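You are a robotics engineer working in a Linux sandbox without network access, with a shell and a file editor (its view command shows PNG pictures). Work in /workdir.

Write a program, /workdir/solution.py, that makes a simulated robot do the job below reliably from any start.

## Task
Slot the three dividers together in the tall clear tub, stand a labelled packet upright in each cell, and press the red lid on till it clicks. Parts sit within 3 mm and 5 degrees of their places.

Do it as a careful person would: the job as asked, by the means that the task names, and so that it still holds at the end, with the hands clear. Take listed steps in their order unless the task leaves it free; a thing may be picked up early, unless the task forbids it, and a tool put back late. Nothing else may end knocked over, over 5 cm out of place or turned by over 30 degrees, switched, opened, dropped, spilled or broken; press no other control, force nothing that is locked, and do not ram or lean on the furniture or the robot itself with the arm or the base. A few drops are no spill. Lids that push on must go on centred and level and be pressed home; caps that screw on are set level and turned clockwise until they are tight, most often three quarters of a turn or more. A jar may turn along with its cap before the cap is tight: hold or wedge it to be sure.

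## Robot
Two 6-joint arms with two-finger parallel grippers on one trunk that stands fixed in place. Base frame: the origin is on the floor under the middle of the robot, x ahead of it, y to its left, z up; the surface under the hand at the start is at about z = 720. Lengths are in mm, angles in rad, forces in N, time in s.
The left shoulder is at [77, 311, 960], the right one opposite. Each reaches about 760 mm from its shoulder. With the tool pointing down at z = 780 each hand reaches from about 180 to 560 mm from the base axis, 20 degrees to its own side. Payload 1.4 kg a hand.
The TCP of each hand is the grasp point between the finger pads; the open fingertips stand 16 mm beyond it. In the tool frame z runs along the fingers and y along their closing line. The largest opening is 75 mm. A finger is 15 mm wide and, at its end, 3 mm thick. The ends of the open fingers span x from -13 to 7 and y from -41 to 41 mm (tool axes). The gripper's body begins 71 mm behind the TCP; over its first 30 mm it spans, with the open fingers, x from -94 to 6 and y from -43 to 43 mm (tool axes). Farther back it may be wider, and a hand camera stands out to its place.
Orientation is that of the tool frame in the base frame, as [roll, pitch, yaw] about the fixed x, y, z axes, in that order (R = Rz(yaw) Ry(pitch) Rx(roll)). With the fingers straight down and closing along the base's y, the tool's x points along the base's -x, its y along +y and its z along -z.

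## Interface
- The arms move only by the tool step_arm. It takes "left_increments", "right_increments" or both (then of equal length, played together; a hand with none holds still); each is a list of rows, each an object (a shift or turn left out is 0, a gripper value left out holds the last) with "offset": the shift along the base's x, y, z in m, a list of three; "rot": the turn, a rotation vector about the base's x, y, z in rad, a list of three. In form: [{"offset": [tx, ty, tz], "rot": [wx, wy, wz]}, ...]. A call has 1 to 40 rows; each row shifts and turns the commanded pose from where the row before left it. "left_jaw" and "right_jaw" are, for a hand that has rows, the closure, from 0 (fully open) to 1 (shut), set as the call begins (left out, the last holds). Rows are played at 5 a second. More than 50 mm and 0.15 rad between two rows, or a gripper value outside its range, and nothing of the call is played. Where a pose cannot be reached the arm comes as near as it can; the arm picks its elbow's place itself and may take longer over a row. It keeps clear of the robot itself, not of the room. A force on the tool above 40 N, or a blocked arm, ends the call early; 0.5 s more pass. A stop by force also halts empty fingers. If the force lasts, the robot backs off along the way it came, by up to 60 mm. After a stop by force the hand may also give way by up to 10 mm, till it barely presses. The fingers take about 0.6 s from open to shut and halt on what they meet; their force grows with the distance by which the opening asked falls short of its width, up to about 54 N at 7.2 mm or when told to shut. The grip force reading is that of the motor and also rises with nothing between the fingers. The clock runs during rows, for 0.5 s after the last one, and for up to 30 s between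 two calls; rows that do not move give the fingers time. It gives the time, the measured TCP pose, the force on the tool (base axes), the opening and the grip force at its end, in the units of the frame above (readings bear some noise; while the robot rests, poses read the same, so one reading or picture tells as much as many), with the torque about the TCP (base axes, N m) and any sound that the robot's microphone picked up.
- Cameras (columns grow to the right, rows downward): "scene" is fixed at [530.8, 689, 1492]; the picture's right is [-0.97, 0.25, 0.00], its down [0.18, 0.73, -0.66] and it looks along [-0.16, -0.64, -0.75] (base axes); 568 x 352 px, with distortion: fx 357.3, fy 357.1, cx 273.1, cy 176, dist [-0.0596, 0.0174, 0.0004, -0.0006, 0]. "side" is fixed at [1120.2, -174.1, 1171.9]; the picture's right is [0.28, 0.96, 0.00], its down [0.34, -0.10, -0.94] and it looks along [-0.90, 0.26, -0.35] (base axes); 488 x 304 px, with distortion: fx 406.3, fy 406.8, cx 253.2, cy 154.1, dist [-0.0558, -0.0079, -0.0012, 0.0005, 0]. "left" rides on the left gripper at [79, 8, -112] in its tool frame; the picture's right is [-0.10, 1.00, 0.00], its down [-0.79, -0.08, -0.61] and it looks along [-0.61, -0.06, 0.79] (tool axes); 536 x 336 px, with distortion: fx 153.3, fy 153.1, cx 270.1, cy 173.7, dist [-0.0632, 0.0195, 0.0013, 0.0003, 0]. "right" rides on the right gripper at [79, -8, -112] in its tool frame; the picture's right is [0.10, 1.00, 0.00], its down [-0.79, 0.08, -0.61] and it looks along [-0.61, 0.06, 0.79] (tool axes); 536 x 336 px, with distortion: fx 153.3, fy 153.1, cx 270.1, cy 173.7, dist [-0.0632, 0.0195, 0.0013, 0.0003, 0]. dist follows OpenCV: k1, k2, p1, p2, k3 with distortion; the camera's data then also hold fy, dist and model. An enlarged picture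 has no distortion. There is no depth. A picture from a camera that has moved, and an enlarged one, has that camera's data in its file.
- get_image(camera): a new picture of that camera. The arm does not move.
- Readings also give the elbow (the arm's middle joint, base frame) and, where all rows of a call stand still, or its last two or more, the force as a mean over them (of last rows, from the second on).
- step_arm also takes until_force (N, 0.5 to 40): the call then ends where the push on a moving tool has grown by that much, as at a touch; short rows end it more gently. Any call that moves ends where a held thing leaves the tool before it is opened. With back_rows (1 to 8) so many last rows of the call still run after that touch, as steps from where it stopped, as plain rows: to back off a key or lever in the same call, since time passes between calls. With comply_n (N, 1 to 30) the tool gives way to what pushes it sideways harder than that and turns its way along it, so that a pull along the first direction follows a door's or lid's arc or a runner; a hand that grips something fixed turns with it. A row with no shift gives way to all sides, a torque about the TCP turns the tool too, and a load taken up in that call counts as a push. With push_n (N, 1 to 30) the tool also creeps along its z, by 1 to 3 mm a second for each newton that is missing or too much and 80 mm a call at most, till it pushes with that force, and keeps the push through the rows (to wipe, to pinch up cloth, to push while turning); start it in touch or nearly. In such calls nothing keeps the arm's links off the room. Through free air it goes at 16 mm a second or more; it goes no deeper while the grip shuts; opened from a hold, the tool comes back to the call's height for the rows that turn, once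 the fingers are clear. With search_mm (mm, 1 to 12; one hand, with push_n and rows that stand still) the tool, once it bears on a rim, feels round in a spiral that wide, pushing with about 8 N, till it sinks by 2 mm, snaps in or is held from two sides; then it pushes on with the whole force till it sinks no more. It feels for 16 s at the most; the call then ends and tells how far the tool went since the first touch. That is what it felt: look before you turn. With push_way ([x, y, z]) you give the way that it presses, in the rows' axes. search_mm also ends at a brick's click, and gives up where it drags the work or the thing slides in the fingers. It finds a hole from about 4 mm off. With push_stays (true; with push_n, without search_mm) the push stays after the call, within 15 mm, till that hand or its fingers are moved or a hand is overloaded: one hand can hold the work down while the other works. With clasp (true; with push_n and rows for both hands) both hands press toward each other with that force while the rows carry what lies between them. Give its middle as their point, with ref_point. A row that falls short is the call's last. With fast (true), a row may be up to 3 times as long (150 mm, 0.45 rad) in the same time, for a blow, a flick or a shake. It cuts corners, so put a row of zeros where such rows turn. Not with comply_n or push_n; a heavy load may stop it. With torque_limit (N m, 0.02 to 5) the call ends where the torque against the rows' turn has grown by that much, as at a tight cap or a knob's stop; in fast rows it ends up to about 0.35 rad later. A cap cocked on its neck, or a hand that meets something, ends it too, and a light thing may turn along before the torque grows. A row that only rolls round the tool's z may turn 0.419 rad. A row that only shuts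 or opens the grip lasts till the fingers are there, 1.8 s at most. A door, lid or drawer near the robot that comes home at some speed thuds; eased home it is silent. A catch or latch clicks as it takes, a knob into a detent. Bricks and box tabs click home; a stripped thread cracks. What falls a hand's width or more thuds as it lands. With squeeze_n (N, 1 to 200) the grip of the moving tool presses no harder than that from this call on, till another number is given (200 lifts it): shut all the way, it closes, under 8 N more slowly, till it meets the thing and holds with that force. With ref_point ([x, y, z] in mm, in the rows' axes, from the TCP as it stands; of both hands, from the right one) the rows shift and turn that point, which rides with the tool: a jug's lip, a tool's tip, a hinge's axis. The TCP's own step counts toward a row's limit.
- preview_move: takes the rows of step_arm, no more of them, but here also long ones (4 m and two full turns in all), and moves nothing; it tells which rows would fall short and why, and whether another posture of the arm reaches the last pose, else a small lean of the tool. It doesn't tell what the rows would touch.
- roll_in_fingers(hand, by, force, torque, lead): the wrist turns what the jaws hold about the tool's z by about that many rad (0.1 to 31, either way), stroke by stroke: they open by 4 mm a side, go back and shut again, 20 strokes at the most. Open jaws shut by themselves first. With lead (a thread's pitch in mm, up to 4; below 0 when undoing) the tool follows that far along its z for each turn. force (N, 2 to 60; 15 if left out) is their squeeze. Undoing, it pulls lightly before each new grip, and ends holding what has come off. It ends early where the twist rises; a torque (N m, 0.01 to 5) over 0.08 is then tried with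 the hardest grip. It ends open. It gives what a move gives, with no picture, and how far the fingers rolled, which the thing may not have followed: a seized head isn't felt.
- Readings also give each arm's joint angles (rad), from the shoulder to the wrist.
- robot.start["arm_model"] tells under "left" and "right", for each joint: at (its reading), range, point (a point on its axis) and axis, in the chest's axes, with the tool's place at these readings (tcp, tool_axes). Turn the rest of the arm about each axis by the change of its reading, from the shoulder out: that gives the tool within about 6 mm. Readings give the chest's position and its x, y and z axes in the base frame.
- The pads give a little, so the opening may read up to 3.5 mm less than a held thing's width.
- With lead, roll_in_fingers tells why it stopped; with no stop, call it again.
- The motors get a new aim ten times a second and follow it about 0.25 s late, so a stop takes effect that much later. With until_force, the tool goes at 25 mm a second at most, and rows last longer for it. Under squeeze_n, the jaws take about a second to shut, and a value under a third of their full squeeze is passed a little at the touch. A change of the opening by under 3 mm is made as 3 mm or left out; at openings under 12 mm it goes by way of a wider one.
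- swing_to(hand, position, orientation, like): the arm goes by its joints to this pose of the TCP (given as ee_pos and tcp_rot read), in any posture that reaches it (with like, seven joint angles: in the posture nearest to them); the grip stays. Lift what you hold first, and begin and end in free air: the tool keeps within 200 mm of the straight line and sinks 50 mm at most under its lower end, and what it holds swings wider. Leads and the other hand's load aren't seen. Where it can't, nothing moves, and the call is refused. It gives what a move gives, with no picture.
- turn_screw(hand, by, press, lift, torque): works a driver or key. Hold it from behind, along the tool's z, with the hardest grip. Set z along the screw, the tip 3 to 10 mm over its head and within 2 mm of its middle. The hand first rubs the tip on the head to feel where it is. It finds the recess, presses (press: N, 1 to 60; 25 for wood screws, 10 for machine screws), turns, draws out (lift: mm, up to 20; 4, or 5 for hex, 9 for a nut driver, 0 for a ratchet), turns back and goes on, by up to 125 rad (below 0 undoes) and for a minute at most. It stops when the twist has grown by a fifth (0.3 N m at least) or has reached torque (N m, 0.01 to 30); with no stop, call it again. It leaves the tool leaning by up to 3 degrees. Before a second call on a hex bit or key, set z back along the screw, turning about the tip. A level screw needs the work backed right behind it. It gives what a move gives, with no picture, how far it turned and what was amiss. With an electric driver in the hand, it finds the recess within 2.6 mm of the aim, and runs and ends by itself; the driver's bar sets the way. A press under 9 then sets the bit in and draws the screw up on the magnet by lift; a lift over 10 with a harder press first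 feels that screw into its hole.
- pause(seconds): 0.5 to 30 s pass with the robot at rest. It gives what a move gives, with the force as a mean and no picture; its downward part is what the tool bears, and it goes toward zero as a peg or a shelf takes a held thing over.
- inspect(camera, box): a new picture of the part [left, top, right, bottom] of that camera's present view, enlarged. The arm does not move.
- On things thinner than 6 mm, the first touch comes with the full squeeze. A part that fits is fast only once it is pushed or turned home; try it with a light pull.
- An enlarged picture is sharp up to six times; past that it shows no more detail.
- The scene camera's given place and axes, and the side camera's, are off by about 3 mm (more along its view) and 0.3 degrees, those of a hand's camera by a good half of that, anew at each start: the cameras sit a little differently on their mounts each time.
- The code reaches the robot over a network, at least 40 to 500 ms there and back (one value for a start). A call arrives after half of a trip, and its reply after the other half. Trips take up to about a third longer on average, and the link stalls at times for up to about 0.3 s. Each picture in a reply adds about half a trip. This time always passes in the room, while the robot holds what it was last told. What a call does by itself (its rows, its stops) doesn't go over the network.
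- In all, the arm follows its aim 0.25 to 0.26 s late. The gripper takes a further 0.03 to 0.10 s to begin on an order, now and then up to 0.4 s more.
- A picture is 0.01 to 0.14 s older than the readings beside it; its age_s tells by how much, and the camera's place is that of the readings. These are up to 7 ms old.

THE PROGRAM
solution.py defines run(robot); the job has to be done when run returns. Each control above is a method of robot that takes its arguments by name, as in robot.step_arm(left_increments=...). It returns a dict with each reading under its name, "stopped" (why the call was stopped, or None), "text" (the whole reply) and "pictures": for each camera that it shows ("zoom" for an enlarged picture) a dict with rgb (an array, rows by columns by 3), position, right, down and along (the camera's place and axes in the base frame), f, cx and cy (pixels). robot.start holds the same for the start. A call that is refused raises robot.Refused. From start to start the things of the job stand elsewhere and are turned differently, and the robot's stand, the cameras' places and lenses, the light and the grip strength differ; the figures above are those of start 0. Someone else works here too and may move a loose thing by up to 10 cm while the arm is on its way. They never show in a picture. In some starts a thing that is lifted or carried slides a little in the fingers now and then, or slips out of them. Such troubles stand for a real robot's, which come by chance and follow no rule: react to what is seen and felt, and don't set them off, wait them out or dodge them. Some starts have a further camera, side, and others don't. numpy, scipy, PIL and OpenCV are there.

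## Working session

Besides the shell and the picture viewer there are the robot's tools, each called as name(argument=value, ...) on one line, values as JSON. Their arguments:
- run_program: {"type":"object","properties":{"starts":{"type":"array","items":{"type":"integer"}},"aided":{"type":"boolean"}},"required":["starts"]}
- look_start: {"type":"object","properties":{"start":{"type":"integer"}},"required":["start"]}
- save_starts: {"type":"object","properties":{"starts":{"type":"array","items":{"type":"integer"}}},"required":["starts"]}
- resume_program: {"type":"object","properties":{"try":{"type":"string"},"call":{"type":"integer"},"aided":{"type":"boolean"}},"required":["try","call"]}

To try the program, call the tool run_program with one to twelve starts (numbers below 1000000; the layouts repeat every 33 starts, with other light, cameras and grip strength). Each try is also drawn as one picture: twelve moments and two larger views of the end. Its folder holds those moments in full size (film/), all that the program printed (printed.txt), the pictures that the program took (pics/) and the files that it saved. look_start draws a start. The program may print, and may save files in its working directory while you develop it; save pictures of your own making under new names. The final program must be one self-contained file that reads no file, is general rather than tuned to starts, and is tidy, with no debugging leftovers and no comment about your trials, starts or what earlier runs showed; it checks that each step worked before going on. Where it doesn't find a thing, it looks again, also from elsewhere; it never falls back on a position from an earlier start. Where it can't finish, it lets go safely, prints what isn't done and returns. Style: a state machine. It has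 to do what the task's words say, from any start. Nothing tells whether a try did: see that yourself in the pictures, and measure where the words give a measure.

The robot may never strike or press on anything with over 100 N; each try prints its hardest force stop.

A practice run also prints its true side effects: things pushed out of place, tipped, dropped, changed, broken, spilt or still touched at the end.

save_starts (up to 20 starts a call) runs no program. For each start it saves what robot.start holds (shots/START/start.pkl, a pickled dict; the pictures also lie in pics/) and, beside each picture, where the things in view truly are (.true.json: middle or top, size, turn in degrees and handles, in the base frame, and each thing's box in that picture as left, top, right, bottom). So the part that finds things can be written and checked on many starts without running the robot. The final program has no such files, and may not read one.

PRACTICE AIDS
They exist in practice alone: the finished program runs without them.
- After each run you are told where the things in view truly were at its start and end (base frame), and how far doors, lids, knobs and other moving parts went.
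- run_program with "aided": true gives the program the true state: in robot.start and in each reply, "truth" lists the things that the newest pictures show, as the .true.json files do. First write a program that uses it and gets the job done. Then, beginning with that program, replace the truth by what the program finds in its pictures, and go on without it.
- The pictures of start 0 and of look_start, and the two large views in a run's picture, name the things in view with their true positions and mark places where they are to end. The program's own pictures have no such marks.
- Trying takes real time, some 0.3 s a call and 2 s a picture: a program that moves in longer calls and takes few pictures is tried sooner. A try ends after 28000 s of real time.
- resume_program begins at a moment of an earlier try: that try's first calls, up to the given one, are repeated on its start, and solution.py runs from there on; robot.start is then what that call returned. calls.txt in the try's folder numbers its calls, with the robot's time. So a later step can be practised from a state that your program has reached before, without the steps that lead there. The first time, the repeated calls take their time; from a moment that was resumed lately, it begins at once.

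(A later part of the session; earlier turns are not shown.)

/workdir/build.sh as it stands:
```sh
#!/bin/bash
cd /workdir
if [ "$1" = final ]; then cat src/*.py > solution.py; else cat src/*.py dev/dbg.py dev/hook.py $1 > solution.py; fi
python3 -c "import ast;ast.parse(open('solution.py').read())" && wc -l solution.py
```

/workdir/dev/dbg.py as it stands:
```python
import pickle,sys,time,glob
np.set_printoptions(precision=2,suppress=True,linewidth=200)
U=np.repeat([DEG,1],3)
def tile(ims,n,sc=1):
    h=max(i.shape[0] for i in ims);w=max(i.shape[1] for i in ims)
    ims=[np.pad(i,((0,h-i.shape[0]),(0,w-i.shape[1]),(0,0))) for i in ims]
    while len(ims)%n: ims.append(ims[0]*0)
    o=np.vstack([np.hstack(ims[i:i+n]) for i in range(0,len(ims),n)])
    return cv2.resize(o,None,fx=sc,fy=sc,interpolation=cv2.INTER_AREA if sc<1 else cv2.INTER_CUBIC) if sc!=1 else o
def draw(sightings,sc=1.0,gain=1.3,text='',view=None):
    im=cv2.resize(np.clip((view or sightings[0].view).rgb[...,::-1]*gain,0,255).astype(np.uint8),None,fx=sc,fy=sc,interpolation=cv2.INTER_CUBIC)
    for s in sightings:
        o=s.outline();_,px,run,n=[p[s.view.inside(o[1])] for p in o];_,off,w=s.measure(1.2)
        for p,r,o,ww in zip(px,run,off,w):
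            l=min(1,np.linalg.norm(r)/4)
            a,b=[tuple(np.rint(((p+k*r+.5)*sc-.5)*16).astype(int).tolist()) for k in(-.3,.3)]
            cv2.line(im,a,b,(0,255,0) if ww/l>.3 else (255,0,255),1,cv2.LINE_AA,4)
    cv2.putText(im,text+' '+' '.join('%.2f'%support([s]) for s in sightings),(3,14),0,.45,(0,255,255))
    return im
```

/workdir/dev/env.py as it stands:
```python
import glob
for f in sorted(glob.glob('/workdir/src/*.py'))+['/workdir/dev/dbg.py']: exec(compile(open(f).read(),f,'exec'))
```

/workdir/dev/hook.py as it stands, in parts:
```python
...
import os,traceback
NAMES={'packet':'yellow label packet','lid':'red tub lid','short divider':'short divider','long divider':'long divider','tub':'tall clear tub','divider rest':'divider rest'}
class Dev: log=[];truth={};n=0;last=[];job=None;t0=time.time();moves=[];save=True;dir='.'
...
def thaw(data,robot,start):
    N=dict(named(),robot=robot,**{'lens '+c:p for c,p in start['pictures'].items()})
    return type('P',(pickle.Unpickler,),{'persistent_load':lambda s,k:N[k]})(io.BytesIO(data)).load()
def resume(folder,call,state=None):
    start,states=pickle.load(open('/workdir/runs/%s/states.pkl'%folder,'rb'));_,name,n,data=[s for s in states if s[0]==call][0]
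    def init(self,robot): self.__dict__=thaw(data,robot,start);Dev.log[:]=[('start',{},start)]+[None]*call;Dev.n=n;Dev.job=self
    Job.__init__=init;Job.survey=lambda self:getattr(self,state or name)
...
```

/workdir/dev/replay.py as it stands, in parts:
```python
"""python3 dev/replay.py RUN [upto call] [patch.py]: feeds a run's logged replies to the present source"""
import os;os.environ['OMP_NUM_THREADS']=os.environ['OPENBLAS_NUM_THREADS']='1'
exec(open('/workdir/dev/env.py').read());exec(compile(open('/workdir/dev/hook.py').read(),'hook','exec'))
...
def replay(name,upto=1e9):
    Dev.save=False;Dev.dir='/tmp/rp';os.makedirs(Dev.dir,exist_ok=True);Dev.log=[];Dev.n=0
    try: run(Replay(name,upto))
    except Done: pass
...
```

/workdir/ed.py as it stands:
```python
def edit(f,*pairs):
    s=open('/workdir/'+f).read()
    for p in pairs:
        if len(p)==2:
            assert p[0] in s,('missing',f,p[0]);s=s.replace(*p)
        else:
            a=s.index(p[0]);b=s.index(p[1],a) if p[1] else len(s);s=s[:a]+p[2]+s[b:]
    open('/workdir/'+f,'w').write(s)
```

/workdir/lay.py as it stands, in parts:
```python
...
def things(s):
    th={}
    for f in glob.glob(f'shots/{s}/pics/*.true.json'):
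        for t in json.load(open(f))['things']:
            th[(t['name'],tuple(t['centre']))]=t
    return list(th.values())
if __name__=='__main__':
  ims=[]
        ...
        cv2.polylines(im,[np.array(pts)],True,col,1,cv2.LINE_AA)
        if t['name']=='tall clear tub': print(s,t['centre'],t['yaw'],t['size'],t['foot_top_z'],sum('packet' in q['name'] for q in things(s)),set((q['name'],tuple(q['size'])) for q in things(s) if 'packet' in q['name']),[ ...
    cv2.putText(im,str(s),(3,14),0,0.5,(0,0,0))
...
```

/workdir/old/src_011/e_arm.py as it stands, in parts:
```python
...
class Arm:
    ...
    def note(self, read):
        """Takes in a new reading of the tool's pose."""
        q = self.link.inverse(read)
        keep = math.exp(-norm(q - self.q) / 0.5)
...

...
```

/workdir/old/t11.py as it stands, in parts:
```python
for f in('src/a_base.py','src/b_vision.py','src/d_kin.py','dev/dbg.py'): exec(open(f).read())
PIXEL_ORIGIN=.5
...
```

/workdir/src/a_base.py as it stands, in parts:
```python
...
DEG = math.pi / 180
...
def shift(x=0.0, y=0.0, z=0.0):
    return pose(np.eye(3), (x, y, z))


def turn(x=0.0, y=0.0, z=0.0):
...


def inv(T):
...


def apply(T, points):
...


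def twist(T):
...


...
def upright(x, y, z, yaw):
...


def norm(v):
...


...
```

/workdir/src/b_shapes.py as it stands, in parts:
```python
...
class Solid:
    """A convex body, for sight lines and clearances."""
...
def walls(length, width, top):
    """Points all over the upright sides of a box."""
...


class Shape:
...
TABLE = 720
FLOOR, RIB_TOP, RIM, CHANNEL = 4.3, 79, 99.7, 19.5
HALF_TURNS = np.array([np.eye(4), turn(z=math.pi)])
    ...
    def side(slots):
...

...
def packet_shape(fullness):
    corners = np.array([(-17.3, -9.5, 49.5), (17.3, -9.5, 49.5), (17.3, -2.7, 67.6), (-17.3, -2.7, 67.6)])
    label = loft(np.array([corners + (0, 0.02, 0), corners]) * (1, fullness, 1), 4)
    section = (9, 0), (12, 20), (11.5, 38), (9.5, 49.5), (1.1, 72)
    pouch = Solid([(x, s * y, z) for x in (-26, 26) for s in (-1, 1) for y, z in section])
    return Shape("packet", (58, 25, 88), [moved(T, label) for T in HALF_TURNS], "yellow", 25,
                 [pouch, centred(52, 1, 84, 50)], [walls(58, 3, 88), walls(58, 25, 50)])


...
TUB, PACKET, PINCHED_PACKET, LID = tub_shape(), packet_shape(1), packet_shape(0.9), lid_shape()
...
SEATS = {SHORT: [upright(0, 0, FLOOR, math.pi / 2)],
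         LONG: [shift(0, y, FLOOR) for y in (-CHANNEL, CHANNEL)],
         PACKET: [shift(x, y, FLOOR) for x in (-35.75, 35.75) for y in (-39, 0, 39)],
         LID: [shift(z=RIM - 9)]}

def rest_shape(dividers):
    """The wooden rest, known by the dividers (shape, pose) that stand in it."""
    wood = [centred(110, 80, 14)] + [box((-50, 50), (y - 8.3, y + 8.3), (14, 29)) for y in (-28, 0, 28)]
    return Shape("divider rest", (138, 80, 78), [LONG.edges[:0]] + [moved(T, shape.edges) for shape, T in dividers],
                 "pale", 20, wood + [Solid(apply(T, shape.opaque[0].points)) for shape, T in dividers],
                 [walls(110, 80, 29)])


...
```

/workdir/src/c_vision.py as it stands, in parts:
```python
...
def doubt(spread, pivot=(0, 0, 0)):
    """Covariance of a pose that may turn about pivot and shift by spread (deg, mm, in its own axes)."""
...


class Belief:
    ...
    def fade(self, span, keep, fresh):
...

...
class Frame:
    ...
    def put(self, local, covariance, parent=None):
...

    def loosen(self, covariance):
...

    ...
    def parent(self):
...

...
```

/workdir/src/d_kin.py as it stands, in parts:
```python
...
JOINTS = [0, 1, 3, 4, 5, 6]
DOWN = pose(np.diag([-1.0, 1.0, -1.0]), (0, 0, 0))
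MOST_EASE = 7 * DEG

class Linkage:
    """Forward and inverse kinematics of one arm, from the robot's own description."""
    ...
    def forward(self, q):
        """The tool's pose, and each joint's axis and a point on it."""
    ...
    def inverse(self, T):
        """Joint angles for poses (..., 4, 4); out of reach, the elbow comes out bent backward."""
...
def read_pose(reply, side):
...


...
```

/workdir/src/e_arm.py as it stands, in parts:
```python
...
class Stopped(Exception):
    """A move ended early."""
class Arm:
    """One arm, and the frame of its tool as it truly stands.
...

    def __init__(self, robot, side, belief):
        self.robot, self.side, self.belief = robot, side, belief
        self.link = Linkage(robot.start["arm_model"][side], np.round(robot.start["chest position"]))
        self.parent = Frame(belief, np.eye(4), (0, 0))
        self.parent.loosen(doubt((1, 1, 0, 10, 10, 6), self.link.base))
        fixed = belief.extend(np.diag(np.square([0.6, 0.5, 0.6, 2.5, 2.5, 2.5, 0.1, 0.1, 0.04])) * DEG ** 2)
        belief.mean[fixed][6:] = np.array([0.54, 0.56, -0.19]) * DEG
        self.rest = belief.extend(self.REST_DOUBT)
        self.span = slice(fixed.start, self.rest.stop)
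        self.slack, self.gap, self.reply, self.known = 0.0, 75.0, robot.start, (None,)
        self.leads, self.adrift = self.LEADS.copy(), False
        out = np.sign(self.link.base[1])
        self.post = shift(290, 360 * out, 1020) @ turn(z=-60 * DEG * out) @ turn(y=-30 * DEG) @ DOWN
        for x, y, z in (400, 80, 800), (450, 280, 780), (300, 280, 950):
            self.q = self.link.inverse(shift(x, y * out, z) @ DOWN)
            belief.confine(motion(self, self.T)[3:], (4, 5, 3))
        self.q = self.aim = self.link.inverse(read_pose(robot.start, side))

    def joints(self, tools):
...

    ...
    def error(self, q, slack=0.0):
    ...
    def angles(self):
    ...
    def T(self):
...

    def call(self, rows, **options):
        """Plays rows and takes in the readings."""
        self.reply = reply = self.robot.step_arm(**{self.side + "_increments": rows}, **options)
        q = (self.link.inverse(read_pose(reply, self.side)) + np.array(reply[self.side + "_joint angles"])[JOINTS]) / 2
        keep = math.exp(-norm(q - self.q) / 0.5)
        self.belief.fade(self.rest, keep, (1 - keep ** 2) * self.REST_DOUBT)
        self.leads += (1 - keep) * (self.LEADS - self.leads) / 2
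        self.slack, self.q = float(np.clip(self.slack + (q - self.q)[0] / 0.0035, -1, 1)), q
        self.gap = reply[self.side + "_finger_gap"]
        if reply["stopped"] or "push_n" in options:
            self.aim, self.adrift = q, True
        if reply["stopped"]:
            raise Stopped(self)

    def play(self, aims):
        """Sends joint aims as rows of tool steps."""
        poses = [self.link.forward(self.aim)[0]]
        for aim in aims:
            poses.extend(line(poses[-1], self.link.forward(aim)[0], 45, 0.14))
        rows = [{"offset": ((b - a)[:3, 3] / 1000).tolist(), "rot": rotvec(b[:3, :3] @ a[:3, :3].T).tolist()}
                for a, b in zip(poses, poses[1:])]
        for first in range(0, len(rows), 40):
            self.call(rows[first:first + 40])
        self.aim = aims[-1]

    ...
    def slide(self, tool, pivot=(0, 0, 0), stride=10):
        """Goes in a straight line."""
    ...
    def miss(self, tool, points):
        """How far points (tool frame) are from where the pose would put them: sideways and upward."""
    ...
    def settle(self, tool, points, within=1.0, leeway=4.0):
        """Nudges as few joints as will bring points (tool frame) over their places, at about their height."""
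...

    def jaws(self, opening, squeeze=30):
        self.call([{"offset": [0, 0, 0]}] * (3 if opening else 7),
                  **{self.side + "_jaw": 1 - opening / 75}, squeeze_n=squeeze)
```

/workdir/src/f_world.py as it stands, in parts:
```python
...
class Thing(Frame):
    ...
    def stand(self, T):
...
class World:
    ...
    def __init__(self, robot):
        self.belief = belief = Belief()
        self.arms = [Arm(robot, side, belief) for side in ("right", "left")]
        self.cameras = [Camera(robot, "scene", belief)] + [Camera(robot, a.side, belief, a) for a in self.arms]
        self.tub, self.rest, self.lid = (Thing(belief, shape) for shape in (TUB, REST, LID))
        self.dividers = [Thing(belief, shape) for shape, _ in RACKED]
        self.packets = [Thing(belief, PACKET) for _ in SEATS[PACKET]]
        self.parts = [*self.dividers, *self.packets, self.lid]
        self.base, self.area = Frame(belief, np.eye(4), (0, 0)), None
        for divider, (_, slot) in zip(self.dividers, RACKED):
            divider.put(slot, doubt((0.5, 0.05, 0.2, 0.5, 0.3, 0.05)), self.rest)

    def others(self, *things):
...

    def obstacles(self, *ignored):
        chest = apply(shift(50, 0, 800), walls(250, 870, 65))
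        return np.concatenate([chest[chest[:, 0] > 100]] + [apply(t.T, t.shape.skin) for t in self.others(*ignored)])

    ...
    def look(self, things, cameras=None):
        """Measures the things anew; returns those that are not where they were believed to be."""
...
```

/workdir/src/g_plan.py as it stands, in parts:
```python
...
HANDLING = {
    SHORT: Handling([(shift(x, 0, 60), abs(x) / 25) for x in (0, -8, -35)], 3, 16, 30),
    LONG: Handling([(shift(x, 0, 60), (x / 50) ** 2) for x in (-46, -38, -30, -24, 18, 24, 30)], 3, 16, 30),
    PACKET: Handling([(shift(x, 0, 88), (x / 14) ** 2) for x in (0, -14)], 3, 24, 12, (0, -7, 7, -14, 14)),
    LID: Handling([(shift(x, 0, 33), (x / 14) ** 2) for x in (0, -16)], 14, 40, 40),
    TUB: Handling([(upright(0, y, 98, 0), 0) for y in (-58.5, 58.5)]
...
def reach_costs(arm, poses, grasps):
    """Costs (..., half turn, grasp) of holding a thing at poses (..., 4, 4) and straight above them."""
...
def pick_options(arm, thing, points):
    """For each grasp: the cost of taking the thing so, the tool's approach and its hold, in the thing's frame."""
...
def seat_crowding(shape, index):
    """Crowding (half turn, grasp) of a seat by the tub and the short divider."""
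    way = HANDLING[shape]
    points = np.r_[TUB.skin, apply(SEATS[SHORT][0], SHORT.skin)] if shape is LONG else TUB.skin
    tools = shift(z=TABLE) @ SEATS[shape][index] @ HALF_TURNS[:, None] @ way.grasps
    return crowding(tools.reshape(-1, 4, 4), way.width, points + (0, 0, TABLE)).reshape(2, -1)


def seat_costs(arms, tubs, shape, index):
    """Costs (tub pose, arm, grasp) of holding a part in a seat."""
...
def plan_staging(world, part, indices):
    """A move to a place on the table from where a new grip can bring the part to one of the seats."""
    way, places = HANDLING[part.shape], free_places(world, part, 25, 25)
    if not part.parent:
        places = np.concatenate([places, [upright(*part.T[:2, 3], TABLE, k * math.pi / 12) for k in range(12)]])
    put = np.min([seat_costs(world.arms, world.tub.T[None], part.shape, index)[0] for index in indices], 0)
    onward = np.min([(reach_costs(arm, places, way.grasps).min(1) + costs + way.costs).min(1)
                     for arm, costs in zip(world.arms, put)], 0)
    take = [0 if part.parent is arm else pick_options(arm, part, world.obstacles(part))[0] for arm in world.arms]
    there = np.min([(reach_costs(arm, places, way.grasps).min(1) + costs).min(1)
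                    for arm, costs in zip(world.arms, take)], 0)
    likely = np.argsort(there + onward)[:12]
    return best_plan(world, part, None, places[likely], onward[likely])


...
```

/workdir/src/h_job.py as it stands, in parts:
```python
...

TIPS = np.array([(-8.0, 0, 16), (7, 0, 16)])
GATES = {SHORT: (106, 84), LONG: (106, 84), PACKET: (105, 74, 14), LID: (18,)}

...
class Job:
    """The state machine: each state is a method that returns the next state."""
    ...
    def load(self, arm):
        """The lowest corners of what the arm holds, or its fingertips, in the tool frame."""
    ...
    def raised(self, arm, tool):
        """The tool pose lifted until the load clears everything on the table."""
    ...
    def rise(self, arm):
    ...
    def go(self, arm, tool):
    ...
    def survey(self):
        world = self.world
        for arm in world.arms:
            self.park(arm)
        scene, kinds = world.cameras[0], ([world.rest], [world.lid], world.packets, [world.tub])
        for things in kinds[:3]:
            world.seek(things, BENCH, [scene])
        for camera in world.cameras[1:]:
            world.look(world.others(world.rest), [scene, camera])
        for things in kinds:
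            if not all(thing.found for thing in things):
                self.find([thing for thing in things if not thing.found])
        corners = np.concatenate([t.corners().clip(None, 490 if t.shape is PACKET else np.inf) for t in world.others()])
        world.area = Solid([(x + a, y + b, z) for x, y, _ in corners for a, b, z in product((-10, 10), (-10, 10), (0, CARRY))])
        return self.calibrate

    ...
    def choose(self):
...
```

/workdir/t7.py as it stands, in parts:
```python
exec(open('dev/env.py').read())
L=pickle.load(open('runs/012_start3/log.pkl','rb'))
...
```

```bash
cd /workdir && python3 - <<'E'
from ed import edit
edit('src/b_shapes.py',("Solid([(x, s * y, z) for x in (-26, 26) for s in (-1, 1)","Solid([(x, s * y, z) for x in (-26, 26) for s in (-fullness, fullness)"))
edit('src/e_arm.py',
("    def call(self, rows","    def play(self",'''    def note(self, reply):
        """Takes in new readings; an idle arm creeps, too."""
        q = (self.link.inverse(read_pose(reply, self.side)) + np.array(reply[self.side + "_joint angles"])[JOINTS]) / 2
        keep = math.exp(-0.02 - norm(q - self.q) / 0.5)
        self.belief.fade(self.rest, keep, (1 - keep ** 2) * self.REST_DOUBT)
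        self.leads += (1 - keep) * (self.LEADS - self.leads) / 2
        self.slack, self.q = float(np.clip(self.slack + (q - self.q)[0] / 0.0035, -1, 1)), q
        self.reply, self.gap = reply, reply[self.side + "_finger_gap"]

    def call(self, rows, **options):
        reply = self.robot.step_arm(**{self.side + "_increments": rows}, **options)
        for arm in self.both:
            arm.note(reply)
        if reply["stopped"] or "push_n" in options:
            self.aim, self.adrift = self.q, True
        if reply["stopped"]:
            raise Stopped(self)

'''),
("def __init__(self, robot, side, belief):\n        self.robot, self.side, self.belief = robot, side, belief","def __init__(self, robot, side, belief, both):\n        self.robot, self.side, self.belief, self.both = robot, side, belief, both"))
edit('src/f_world.py',('        self.arms = [Arm(robot, side, belief) for side in ("right", "left")]','        self.arms = []\n        self.arms += [Arm(robot, side, belief, self.arms) for side in ("right", "left")]'))
E
cat > dev/state.py <<'E'
exec(open('/workdir/dev/replay.py').read().split("if __name__")[0])
def job_at(folder,call):
    start,states=pickle.load(open('/workdir/runs/%s/states.pkl'%folder,'rb'));_,name,n,data=[s for s in states if s[0]==call][0]
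    j=Job.__new__(Job);j.__dict__=thaw(data,None,start);return j
E
cat > t8.py <<'E'
exec(open('dev/state.py').read())
from lay import things
print([(s,t['centre'][2],t['tilt']) for s in range(33) for t in things(s) if 'red' in t['name'] and (t['centre'][2]!=736 or t['tilt'])],[(s,t['centre'][2],t['tilt']) for s in range(33) for t in things(s) if 'packet' in t['name'] and (t['centre'][2]!=764 or t['tilt'])])
j=job_at('012_start8',563);w=j.world;print(w.lid.T)
for a in w.arms:
    print(a.side,pick_options(a,w.lid,w.obstacles(w.lid))[0],seat_costs(w.arms,w.tub.T[None],LID,0)[0,w.arms.index(a)],a.error(a.q)/DEG,twist(a.parent.T)/U)
    print(a.joints(w.lid.T@HALF_TURNS[:,None]@HANDLING[LID].grasps[4:15:2]),a.link.low,a.link.high)
E
python3 t8.py
```

```text
[(6, 738.0, 1), (8, 738.0, 1), (10, 738.0, 1), (12, 738.0, 1), (15, 738.0, 1), (19, 737.0, 1), (22, 737.0, 1), (23, 737.0, 0), (28, 738.0, 1)] [(5, 765.0, 2), (16, 767.0, 1), (27, 765.0, 2)]
[[  0.81  -0.59  -0.01 541.88]
 [  0.59   0.81  -0.   240.89]
 [  0.01  -0.01   1.   721.34]
 [  0.     0.     0.     1.  ]]
right [inf inf inf inf inf inf inf inf inf inf inf inf inf inf inf inf inf inf inf inf inf inf inf inf inf inf inf inf inf inf] [1.78  inf  inf  inf  inf 1.11 0.06 0.   0.   0.   0.   0.   0.   0.   0.    inf  inf  inf  inf 1.48 0.17 0.   0.   0.   0.   0.   0.   0.   0.   0.  ] [-0.16  0.38  0.49  4.04  0.69 -1.03] [ 0.03 -0.45  0.   21.48  4.76 -2.82]
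[[[ 0.84  1.53 -1.79  1.37  1.57  0.21]
  [ 0.85  1.52 -1.35  1.21  1.61  0.22]
  [ 0.86  1.52 -0.93  1.04  1.65  0.21]
  [ 0.87  1.53 -0.55  0.85  1.69  0.21]
  [ 0.88  1.56 -0.21  0.65  1.73  0.19]
  [ 0.89  1.61  0.07  0.43  1.77  0.17]]

 [[ 0.87  1.52 -0.9   1.38  1.57 -2.9 ]
  [ 0.86  1.52 -1.32  1.55  1.53 -2.92]
  [ 0.85  1.52 -1.76  1.71  1.5  -2.93]
  [ 0.84  1.54 -2.21  1.87  1.47 -2.96]
  [ 0.84  1.56 -2.66  2.02  1.44 -2.98]
  [ 0.83  1.59 -3.09  2.17  1.42 -3.01]]] [-2.58 -1.54  0.64 -1.54  0.03 -2.06] [3.02 2.06 3.05 1.54 3.11 2.06]
left [ inf  inf  inf  inf 2.23 1.38 0.01 0.01 0.1  0.27 0.52 1.02 1.95 3.3  5.09  inf  inf  inf 3.78 3.52 1.45 1.31 1.32 1.41 1.58 1.82 2.33 3.25 4.61 6.39] [inf inf inf inf inf inf inf inf inf inf inf inf inf inf inf inf inf inf inf inf inf inf inf inf inf inf inf inf inf inf] [-0.45  0.56 -0.35  0.97 -0.2  -7.79] [-0.04 -0.78  0.   13.59 -5.47 -2.22]
[[[ 0.06  1.23  0.81  1.1   1.57  0.69]
  [ 0.09  1.05  1.15  0.81  1.69  0.72]
  [ 0.14  0.93  1.4   0.56  1.81  0.74]
  [ 0.18  0.85  1.59  0.32  1.95  0.74]
  [ 0.23  0.81  1.76  0.08  2.08  0.73]
  [ 0.28  0.8   1.89 -0.18  2.22  0.69]]

 [[ 0.18  0.93  1.41  0.8   1.57 -2.33]
  [ 0.14  1.04  1.17  1.05  1.45 -2.38]
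  [ 0.09  1.21  0.84  1.35  1.35 -2.45]
  [ 0.05  1.53  0.17  1.79  1.25 -2.52]
  [ 0.02  1.56 -0.1   1.93  1.17 -2.61]
  [-0.01  1.6  -0.37  2.07  1.11 -2.7 ]]] [-2.58 -1.54  0.64 -1.54  0.03 -2.06] [3.02 2.06 3.05 1.54 3.11 2.06]
```

```bash
cd /workdir && python3 - <<'E'
from ed import edit
edit('src/g_plan.py',("""    if not part.parent:
        places = np.concatenate([places, [upright(*part.T[:2, 3], TABLE, k * math.pi / 12) for k in range(12)]])
""","""    spots = [part.T[:3, 3]] * (not part.parent) + [apply(world.rest.T, (0, 0, REST_TOP))] * (part.shape is LID)
    places = np.array([*places, *(upright(*spot, k * math.pi / 12) for spot in spots for k in range(12))]).reshape(-1, 4, 4)
"""))
edit('src/b_shapes.py',("FLOOR, RIB_TOP, RIM, CHANNEL = 4.3, 79, 99.7, 19.5","FLOOR, RIB_TOP, RIM, CHANNEL, REST_TOP = 4.3, 79, 99.7, 19.5, 29"),("(14, 29))","(14, REST_TOP))"),("walls(110, 80, 29)","walls(110, 80, REST_TOP)"))
edit('src/h_job.py',("        corners = np.concatenate([t.corners()","        return self.calibrate","        world.mark_area()\n"))
edit('src/f_world.py',("    def obstacles(self",'''    def mark_area(self):
        """Notes where things may be put down: between those of the job, short of the far side's clutter."""
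        corners = np.concatenate([t.corners().clip(None, 490 if t.shape is PACKET else np.inf) for t in self.others()])
        self.area = Solid([(x + a, y + b, z) for x, y, _ in corners
                           for a, b, z in product((-10, 10), (-10, 10), (0, TABLE + RIM))])

    def obstacles(self'''))
E
cat > t3.py <<'E'
import os;os.environ['OMP_NUM_THREADS']=os.environ['OPENBLAS_NUM_THREADS']='1'
exec(open('dev/env.py').read())
from lay import things
def world_at(st,seed=None):
    class R: start=pickle.load(open('shots/%d/start.pkl'%st,'rb'))
    j=Job(R);w=j.world;k=0
    for t in things(st):
        T=upright(*t['centre'][:2],t['foot_top_z'][0],t.get('yaw',0)*DEG) if 'foot_top_z' in t else None
        if t['name']=='tall clear tub': w.tub.stand(T)
        if t['name']=='red tub lid': w.lid.stand(T)
        if t['name']=='short divider': w.rest.stand(T@shift(z=-14))
        if t['name']=='yellow label packet': w.packets[k].stand(T);k+=1
    for t in (w.tub,w.rest,*w.parts): t.found=True
    if seed is not None:
        n=w.arms[1].span.stop;w.belief.mean[:n]+=np.random.default_rng(seed*100+st).multivariate_normal(np.zeros(n),w.belief.covariance[:n,:n])
    w.mark_area();return j
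if __name__=='__main__':
  for st in range(33):
    j=world_at(st,int(sys.argv[1]));w=j.world;o='%2d'%st;t0=time.time()
    try:
        for n in range(20):
            if j.choose()!=j.approach: break
            p=j.plan;o+=' %s%s%s%.0f'%('' if p.parent else '*',p.thing.shape.name[:2].title(),p.arm.side[0],p.cost)
            p.thing.put(p.target,doubt((0,0)),p.parent)
            if p.parent: p.thing.seat=int(np.argmin([norm((s-p.target)[:3,3]) for s in SEATS[p.thing.shape]]))
    except GiveUp as e: o+=' FAIL '+str(e)
    print(o,'%.1fs'%(time.time()-t0),flush=True)
E
(python3 t3.py 1 > /tmp/a1 2>&1 & python3 t3.py 2 > /tmp/a2 2>&1; wait); cat /tmp/a1; grep -E "\*|FAIL" /tmp/a2
```

```text
 0 Shl3 Lol1 Lol1 Par0 Par0 Par1 Par1 Par3 Par3 Lil1 3.6s
 1 Shr0 Lor0 Lor0 Par0 Par0 Par0 Par0 Par0 Par0 Lir0 4.2s
 2 Shr0 Lor0 Lol1 Par0 Par0 Par0 Par0 Par1 Par1 Lil1 3.6s
 3 Shr0 Lor0 Lor0 Par0 Par0 Par0 Par0 Par0 Par0 Lil0 4.1s
 4 Shr3 Lor1 Lol3 Par0 Par0 Par0 Par0 Par1 Par1 Lil4 3.6s
 5 Shl0 Lol0 Lol0 Par0 Par0 Par0 Pal1 Par3 Par5 Lil0 2.9s
 6 *Tur10 Shr0 Lor0 Lor0 Par0 Par0 Par0 Par0 Par1 Par1 *Lil0 Lir0 3.8s
 7 Shr0 Lor0 Lor0 Par0 Par0 Par0 Par0 Par0 Par0 Lil2 3.3s
 8 *Tur8 Shr0 Lor0 Lor1 Par0 Par0 Par0 Par0 Par1 Par3 Lil1 4.3s
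 9 *Tur8 Shr0 Lor0 Lor0 Par0 Par1 Par0 Par1 Par1 Par2 Lil2 4.0s
10 Shl0 Lol0 Lol0 Par0 Par0 Par0 Pal0 Par1 Par4 Lil0 4.2s
11 Shl1 Lor1 Lol2 Par0 Par0 Par0 Par1 Par1 Par1 Lil4 3.5s
12 *Tur20 Shl2 Lol1 Lol2 Par1 Par1 Pal1 Par2 Pal3 Par3 Lil1 3.6s
13 Shl2 Lol1 Lol3 Par0 Par0 Par0 Par1 Par2 Par3 Lil2 3.8s
14 Shr1 Lor1 Lor1 Par0 Par0 Par1 Par1 Par3 Par3 *Lil2 Lir1 3.4s
15 Shl1 Lol0 Lor1 Par0 Par0 Par0 Par0 Par1 Par1 Lil1 3.5s
16 Shr0 Lor0 Lor1 Par0 Par0 Par0 Par2 Par4 Pal8 *Lil0 Lir0 3.6s
17 *Tur9 Shr0 Lor0 Lor1 Par0 Par0 Par0 Par1 Par1 Par2 Lil2 3.7s
18 Shl1 Lor1 Lor1 Par0 Par0 Par0 Par0 Par0 Par1 Lil3 3.4s
19 *Tur13 Shr0 Lor0 Lor0 Par0 Par0 Par0 Par0 Par1 Par3 *Lil1 Lir0 3.8s
20 Shl1 Lol0 Lol1 Par0 Par0 Par0 Par0 Par1 Par2 Lil1 4.1s
21 Shl0 Lol0 Lor0 Par0 Par0 Par0 Par0 Par0 Par0 Lil0 3.3s
22 Shl0 Lol0 Lol0 Par0 Par0 Par0 Par0 Par0 Par3 Lil0 3.9s
23 Shr0 Lor0 Lor0 Par0 Par0 Par0 Par0 Par2 Par7 *Lil0 Lir0 3.2s
24 Shl0 Lol0 Lol1 Par0 Par0 Par0 Par0 Par1 Pal2 Lil0 4.0s
25 Shl0 Lol0 Lol1 Pal0 Par0 Par0 Par3 Pal3 Par5 Lil0 2.9s
26 Shl2 Lor1 Lol2 Par0 Par0 Par1 Par1 Par1 Par5 Lil4 2.9s
27 *Tur14 Shr0 Lor0 Lor0 Par0 Par0 Par0 Par1 Par1 Par4 *Lil0 Lir0 3.5s
28 *Tur5 Shl0 Lol0 Lol1 Par0 Par0 Par0 Par0 Par4 Par1 Lil0 4.5s
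29 Shr0 Lor0 Lor0 Par0 Par0 Par0 Par0 Par1 Par1 Lir3 3.3s
30 *Tur77 Shr5 Lol2 Lol3 Pal6 Pal4 Pal12 *Par5 Pal9 *Par6 Pal2 *Par7 Pal5 Lil3 4.1s
31 *Tur17 Shl1 Lol0 Lol1 Par0 Par0 Par0 Par0 Par1 Pal11 Lil0 4.3s
32 Shr0 Lor0 Lor0 Par0 Par0 Par0 Par0 Par0 Par0 Lil2 3.4s
 6 *Tur10 Shr0 Lor0 Lor0 Par0 Par0 Par0 Par1 Par1 Par1 *Lil0 Lir0 3.4s
 8 *Tur10 Shr1 Lor0 Lor1 Par0 Par0 Par0 Par0 Par2 Par3 Lil1 4.8s
 9 *Tur8 Shr0 Lor2 Lor0 Par0 Par0 Par2 Par1 Par1 Par2 Lil1 4.2s
12 *Tul16 Shl2 Lol0 Lol2 Pal0 Pal1 Par1 Pal3 Pal2 Par3 Lil0 3.7s
14 Shr1 Lor1 Lor1 Par0 Par0 Par0 Par1 Par2 Par3 *Lil3 Lir1 3.3s
16 Shr0 Lor0 Lor1 Par0 Par0 Par2 Par2 Par2 Pal7 *Lil0 Lir0 3.5s
17 *Tur10 Shr0 Lor0 Lor0 Par0 Par0 Par1 Par1 Par1 Par2 Lil3 3.3s
19 Shr0 Lor0 Lor1 Par0 Par0 Par0 Par2 Par2 Par2 *Lil1 Lir0 3.9s
23 Shr0 Lor0 Lor0 Par0 Par0 Par0 Par1 Par3 Par7 *Lil0 Lir0 3.2s
26 *Tur11 Shr3 Lol1 Lol1 Par0 Par0 Par0 Par0 Par0 Par3 Lil1 3.3s
27 *Tur14 Shr0 Lor0 Lor0 Par0 Par0 Par0 Par1 Par1 Par4 *Lil0 Lir0 3.6s
28 *Tur4 Shl0 Lol0 Lol0 Par0 Par0 Par0 Par0 Par1 Pal1 Lil0 4.6s
30 *Tur80 Shr8 Lol2 Lol3 Pal2 Pal10 *Par2 Pal4 *Par2 Pal2 Pal16 *Par10 Pal5 Lil2 4.0s
31 *Tur17 Shl1 Lol0 Lol1 Par0 Par0 Par0 Par0 Par1 Pal11 Lil0 4.3s
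```

```bash
cd /workdir && cat > dev/x1.py <<'E'
resume('012_start2',544)
def press(self):
    w=self.world
    for a in w.arms: a.both=w.arms
    arm=self.plan.arm;lid=w.lid
    G=np.array([shift(z=12.1)@turn(y=-t*DEG)@shift(z=16)@DOWN for t in range(-20,51,5)])
    c=reach_costs(arm,lid.T,G)+np.abs(np.arange(-20,51,5))/10;print(c)
    h,k=np.unravel_index(c.argmin(),c.shape);g=HALF_TURNS[h]@G[k]
    arm.jaws(26);self.go(arm,lid.T@g);w.look([lid,w.tub])
    arm.slide(shift(z=28)@lid.T@g);arm.settle(shift(z=28)@lid.T@g,TIPS);arm.slide(shift(z=-1)@lid.T@g,stride=6);w.look([lid,w.tub])
    q0=arm.q;T0=arm.T
    for f in 8,16,24,30:
        arm.call([{'offset':[0,0,0]}]*15,push_n=f,push_way=[0,0,-1])
        r=arm.reply;T,ax,pt=arm.link.forward(arm.q);print('PUSH',f,r['clock'],r.get(arm.side+'_mean force'),r[arm.side+'_ft_torque'],(arm.q-q0)*1e3,twist(inv(T0)@arm.T)/U,np.cross(ax,T[:3,3]-pt)[:,2])
        lid.loosen(doubt((1,2)));w.look([lid,w.tub]);print([(t['centre'],t['tilt'],t['foot_top_z']) for t in Dev.truth.values() if 'tub' in t['name']])
    self.rise(arm);print(arm.miss(self.raised(arm,T0),TIPS));lid.loosen(doubt((1,2)));w.look([lid,w.tub])
    arm.slide(shift(z=60)@T0);print(arm.miss(shift(z=60)@T0,TIPS))
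Job.press=press
E
./build.sh dev/x1.py
```

```text
1489 solution.py
```

resume_program(try="012_start2", call=544, aided=true)

```text
start 2: the program ran to its end; ended at 781 s after 33 calls; force stops 0; side effects: tub lid is still touched; picture: runs/013_start2/film.png
truly, at the start (base frame, mm): tall clear tub middle [432.0, -92.0, 770.0], turned -88.0 degrees; short divider middle [414.0, 60.0, 766.0], turned -14.0 degrees; long divider middle [420.0, 87.0, 766.0], turned -14.0 degrees; long divider middle [407.0, 32.0, 766.0], turned -14.0 degrees; yellow label packet middle [305.0, -34.0, 764.0], turned 117.0 degrees; yellow label packet middle [434.0, -366.0, 764.0], turned 8.0 degrees; yellow label packet middle [319.0, -218.0, 764.0], turned -42.0 degrees; yellow label packet middle [515.0, -333.0, 764.0], turned 41.0 degrees; yellow label packet middle [593.0, -60.0, 764.0], turned -168.0 degrees; yellow label packet middle [410.0, -274.0, 764.0], turned 86.0 degrees; red tub lid middle [421.0, 322.0, 736.0], turned 169.0 degrees; flour scoop middle [600.0, -230.0, 736.0], turned -86.0 degrees; divider rest middle [414.0, 60.0, 734.0], turned -104.0 degrees; small zip bag middle [582.0, 32.0, 722.0]; kitchen scale tare button middle [674.0, -115.0, 739.0], slid to -0.0 (shut 0.0, open 2.0)
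truly, at the end (base frame, mm): tall clear tub middle [439.0, -109.0, 770.0], turned -85.0 degrees; short divider middle [438.0, -108.0, 756.0], turned 5.0 degrees; long divider middle [419.0, -110.0, 756.0], turned -85.0 degrees; long divider middle [458.0, -106.0, 756.0], turned 95.0 degrees; yellow label packet middle [470.0, -67.0, 768.0], turned 95.0 degrees; yellow label packet middle [401.0, -147.0, 768.0], turned 95.0 degrees; yellow label packet middle [394.0, -75.0, 768.0], turned 95.0 degrees; yellow label packet middle [479.0, -139.0, 768.0], turned 95.0 degrees; yellow label packet middle [434.0, -71.0, 768.0], turned -85.0 degrees; yellow label packet middle [439.0, -143.0, 768.0], turned 95.0 degrees; red tub lid middle [439.0, -109.0, 827.0], turned 95.0 degrees; divider rest middle [413.0, 58.0, 734.0], turned -105.0 degrees; small zip bag middle [582.0, 32.0, 722.0]; flour scoop middle [600.0, -230.0, 736.0], turned -86.0 degrees; kitchen scale tare button middle [674.0, -115.0, 739.0], slid to -0.0 (shut 0.0, open 2.0); small zip bag middle [580.0, 142.0, 722.0]
truly, parts that move: kitchen scale tare button slides from 0 (shut) to 2 (open) mm: -0 at the start, -0 to -0 on the way, -0 at the end
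0.25  5.03] [  -0.   -518.8  -300.13  -50.08  -28.37    0.58]
  look 112 c560 0.6s lid 0.92 (s0.86/62 r0.91/61 l0.90/60) err [-1.2  1.8  0.1] yaw 0.1 tilt 0.2/0 | tub 0.89 (s0.81/114 r0.91/159 l0.89/89) err [-1.5  1.3 -0.1] yaw 0.1 tilt 0.1/0
       misfit [-0.  -0.3  0.  -0.5 -0.3  1.5] gap 26.4 F [1.6, 0.8, 9.2] slid 
[([432.0, -92.0, 770.0], 0, [720.0, 820.0]), ([432.0, -93.0, 828.0], 0, [812.0, 844.0])]
PUSH 16 760.6 [1.15, 0.57, 12.68] [0.02, 0.14, -0.07] [   1.08   -3.17   59.3  -144.72  -30.75    2.88] [ -1.81  -4.69   1.8  -10.88   8.87  12.93] [  -0.   -535.88 -317.54  -68.72  -31.74   -1.24]
  look 113 c564 1.2s lid 0.92 (s0.86/62 r0.90/62 l0.91/58) err [-2.  2. -0.] yaw -0.4 tilt 0.2/0 | tub 0.88 (s0.78/111 r0.90/160 l0.90/78) err [-1.5  1.6 -0.1] yaw -0.5 tilt 0.1/0
       misfit [-0.1 -0.3  0.1 -0.6 -0.4  1.4] gap 26.4 F [-1.9, 3.7, 13.7] slid 
[([442.0, -109.0, 770.0], 0, [720.0, 820.0]), ([443.0, -110.0, 828.0], 0, [812.0, 844.0])]
   TEXT 565 heard: snap
PUSH 24 766.2 [-2.84, 3.86, 17.55] [-0.03, 0.18, -0.08] [   1.98   35.99   72.85 -377.37  -73.03    7.29] [ -6.21 -13.39   5.9  -39.45  33.32  31.44] [  -0.   -578.25 -354.27 -107.99  -34.52   -5.86]
  look 114 c568 1.3s lid 0.91 (s0.86/63 r0.91/64 l0.87/54) err [-2.   1.2 -0. ] yaw -0.5 tilt 0.3/0 | tub 0.86 (s0.75/94 r0.90/154 l0.87/75) err [-2.1  1.3 -0.1] yaw -0.6 tilt 0.1/0
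       misfit [-0.1 -0.3  0.1 -0.1 -0.2  0.4] gap 26.4 F [-4.1, 4.9, 19.4] slid 
[([471.0, -146.0, 770.0], 0, [720.0, 820.0]), ([471.0, -146.0, 827.0], 0, [811.0, 843.0])]
PUSH 30 771.9 [-6.34, 6.13, 21.82] [-0.19, 0.21, -0.07] [   6.19  131.61   20.8  -617.07 -109.06   10.95] [-11.31 -22.43  11.01 -71.16  60.77  53.58] [  -0.   -626.35 -390.05 -146.39  -33.4   -11.18]
  look 115 c572 1.3s lid 0.66 (s0.88/62 r0.91/60 l0.01/51) err [-1.4  1.4  0. ] yaw -0.1 tilt 0.2/0 | tub 0.74 (s0.80/86 r0.88/155 l0.23/59) err [-1.6  1.5 -0.1] yaw -0.2 tilt 0.1/0
       misfit [ 0.  -0.3  0.1 -0.2 -0.2  0.4] gap 26.1 F [-6.7, 6.2, 23.1] slid 
[([498.0, -174.0, 770.0], 0, [720.0, 820.0]), ([498.0, -174.0, 827.0], 0, [811.0, 843.0])]
(np.float64(97.22501468334569), np.float64(-37.610698010156796))
  look 116 c576 0.6s lid 0.92 (s0.89/65 r0.90/60 l0.88/59) err [-1.   1.2  0.1] yaw -0.1 tilt 0.3/0 | tub 0.85 (s0.81/95 r0.87/152 l0.81/76) err [-2.1  1.2 -0.1] yaw -0.2 tilt 0.1/0
       misfit [-0.  -0.3  0.  -0.  -0.1  0.5] gap 26.1 F [4.0, -3.2, 12.0] slid 
(np.float64(15.368855336835793), np.float64(-65.60347396505443))
END c577 563s
```

```bash
cd /workdir && cat > t9.py <<'E'
exec(open('dev/env.py').read())
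from scipy.optimize import least_squares
d='runs/013_start2/';L=pickle.load(open(d+'log.pkl','rb'));M=pickle.load(open(d+'moves.pkl','rb'));S=L[0][2];h='left'
link=Linkage(S['arm_model'][h],np.round(S['chest position']))
P=[(i,e[2]) for i,e in enumerate(L) if e and 'push_n' in e[1]]
aim0=[m for m in M if m[-1]<P[0][0]][-1][2][-1];A0=link.forward(aim0)[0]
print(P[2][1]['text'][-300:],[k for k in P[2][1] if 'hear' in k],P[2][1].get('heard'))
D=[]
for i,r in P:
    q=link.inverse(read_pose(r,h));T,ax,pt=link.forward(q);tau=-(ax@r[h+'_ft_torque']+np.cross(ax,T[:3,3]-pt)@r[h+'_wrist_force']/1000);D.append((q,tau));print(tau)
def f(x): return np.concatenate([(link.inverse(shift(z=-x[k])@A0)-q)*x[[4,4,4,5,5,5]]-tau for k,(q,tau) in enumerate(D)])
s=least_squares(f,[20,40,80,100,80,10]);print(s.x,s.fun.reshape(4,6))
for k,(q,tau) in enumerate(D): print(tau/(link.inverse(shift(z=-s.x[k])@A0)-q))
print(link.neck,link.wrist)
E
python3 t9.py; head -12 runs/013_start2/printed.txt | cut -c1-250
```

```text
0.0
right_joint angles: [-0.469, -0.138, 0.0, 1.791, 1.464, 1.026, -1.454]
right_elbow: [45.1, -293.0, 1221.1]
left joints allow a turn about the tool's z of: [1.222, -2.793]
chest position: [-0.2, -0.0, 959.8]
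chest axes: [[1.0, 0.0, 0.0004], [0.0, 1.0, -0.0002], [-0.0004, 0.0002, 1.0]]
heard: snap ['heard'] snap
[ 0.92  4.78  2.86  0.54 -0.02  0.04]
[ 0.61  6.74  3.17 -0.07  0.35 -0.08]
[ 0.18 10.29  5.06  0.63  0.83 -0.12]
[-0.46 13.2   6.67  1.64  1.32 -0.17]
[ 22.6   53.32 108.83 164.66  68.5    7.9 ] [[-0.5  -2.21  1.36 -1.08  0.08 -0.06]
 [-0.16 -1.03  1.53 -0.24 -0.06  0.06]
 [ 0.15  0.    0.37 -0.13 -0.23  0.07]
 [ 0.56 -0.12 -0.25 -0.03 -0.42  0.08]]
[150.19 127.72  46.46  -7.84  -2.52 -14.93]
[92.97 80.89 46.26  1.87  9.62 34.49]
[38.19 68.49 63.79 10.03 10.87 17.4 ]
[-333.33   69.12   71.2     8.06   11.52   15.19]
73.99096617734772 [ -44.06   -0.02 -166.3 ]
CHOOSE c544 510s
[[ inf  inf  inf  inf  inf  inf  inf  inf  inf  inf  inf  inf  inf  inf  inf]
 [ inf  inf  inf  inf  inf  inf  inf  inf  inf 4.5  3.06 3.5  4.   4.5  5.  ]]
  look 110 c549 0.7s lid 0.89 (s0.86/67 r0.83/70 l0.91/72) err [-2.   1.4  0.9] yaw 0.0 tilt 0.3/0 | tub 0.88 (s0.81/115 r0.91/160 l0.84/54) err [-1.2  1.4 -0.1] yaw 0.1 tilt 0.1/0
       misfit [ 0.3 -0.2 -0.1 -0.1 -0.2  2.3] gap 26.4 F [9.3, -7.5, 0.7] slid 
       settle 1.8 -2.3 -> 0.6 -0.5 in 2
  look 111 c556 0.6s lid 0.91 (s0.87/62 r0.88/61 l0.90/62) err [-1.9  1.3  0.7] yaw 0.0 tilt 0.3/0 | tub 0.89 (s0.82/115 r0.91/160 l0.90/82) err [-1.1  1.4 -0.1] yaw 0.2 tilt 0.1/0
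       misfit [ 0.2 -0.2 -0.1 -0.1 -0.1  2.1] gap 26.4 F [1.1, -0.9, 2.8] slid 
PUSH 8 755.6 [2.3, -0.47, 8.01] [0.05, 0.06, 0.0] [  1.33  -0.96  24.22 -30.84  -2.55   2.48] [-0.12 -0.4   0.08  1.38 -0.25  5.03] [  -0.   -518.8  -300.13  -50.08  -28.37    0.58]
  look 112 c560 0.6s lid 0.92 (s0.86/62 r0.91/61 l0.90/60) err [-1.2  1.8  0.1] yaw 0.1 tilt 0.2/0 | tub 0.89 (s0.81/114 r0.91/159 l0.89/89) err [-1.5  1.3 -0.1] yaw 0.1 tilt 0.1/0
       misfit [-0.  -0.3  0.  -0.5 -0.3  1.5] gap 26.4 F [1.6, 0.8, 9.2] slid 
[([432.0, -92.0, 770.0], 0, [720.0, 820.0]), ([432.0, -93.0, 828.0], 0, [812.0, 844.0])]
```

```bash
cd /workdir && python3 - <<'E'
from ed import edit
edit('src/e_arm.py',
("""        if reply["stopped"] or "push_n" in options:
            self.aim, self.adrift = self.q, True
        if reply["stopped"]:
""","""        self.sounds += reply.get("heard", "")
        if reply["stopped"]:
            self.aim, self.adrift = self.q, True
"""),
("self.leads, self.adrift = self.LEADS.copy(), False",'self.leads, self.adrift, self.sounds = self.LEADS.copy(), False, ""'),
("    def __init__(self, robot, side","    STIFFNESS = np.repeat([80e3, 10e3], 3)\n\n    def __init__(self, robot, side"),("1e-3\n\n    STIFF","1e-3\n    STIFF"),
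("    def jaws(",'''    def bear_down(self, force):
        """Winds up the joints' springs till the fingertips push straight down that hard, and unwinds them."""
        T, axes, centres = self.link.forward(self.angles())
        bends = -force * np.cross(axes, apply(T, TIPS.mean(0)) - centres)[:, 2] / self.STIFFNESS
        bends += bends.clip(*self.leads)
        ramp = np.linspace(0, 1, 11)
        self.play(self.q + np.outer(np.r_[ramp, np.ones(6), ramp[::-1], 0], bends))

    def jaws('''))
edit('src/h_job.py',("TIPS = np.array([(-8.0, 0, 16), (7, 0, 16)])\n",""))
edit('src/d_kin.py',("MOST_EASE = 7","TIPS = np.array([(-8.0, 0, 16), (7, 0, 16)])\nMOST_EASE = 7"))
edit('src/b_shapes.py',("RIM - 9)","RIM - 8.6)"))
E
cat > dev/x1.py <<'E'
resume('012_start2',544)
def press(self):
    w=self.world
    for a in w.arms: a.both=w.arms;a.sounds=''
    arm=self.plan.arm;lid=w.lid;g=shift(z=-6)@self.plan.grasp
    arm.jaws(26);self.go(arm,lid.T@g);w.look([lid,w.tub])
    arm.slide(shift(z=28)@lid.T@g);arm.settle(shift(z=28)@lid.T@g,TIPS);arm.slide(lid.T@g,stride=6);w.look([lid,w.tub])
    q0=arm.q;T0=arm.T
    def half(s,aims):
        play(s,aims[:17]);r=arm.reply;print('PUSH',r['clock'],r.get(arm.side+'_mean force'),r[arm.side+'_ft_torque'],(arm.q-q0)*1e3,twist(inv(T0)@arm.T)/U);play(s,aims[17:])
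    for f in 10,14,18,22,26,30,34:
        Arm.play=half;arm.bear_down(f);Arm.play=play
        lid.loosen(doubt((1,2)));w.look([lid,w.tub]);print([(t['centre'],t['tilt'],t['foot_top_z']) for t in Dev.truth.values() if 'tub' in t['name']])
    arm.slide(lid.T@self.plan.grasp);arm.jaws(0,50);arm.slide(shift(z=35)@arm.T);w.look([lid,w.tub]);print([(t['centre'],t['tilt'],t['foot_top_z']) for t in Dev.truth.values() if 'tub' in t['name']])
Job.press=press
E
./build.sh dev/x1.py
```

```text
1495 solution.py
```

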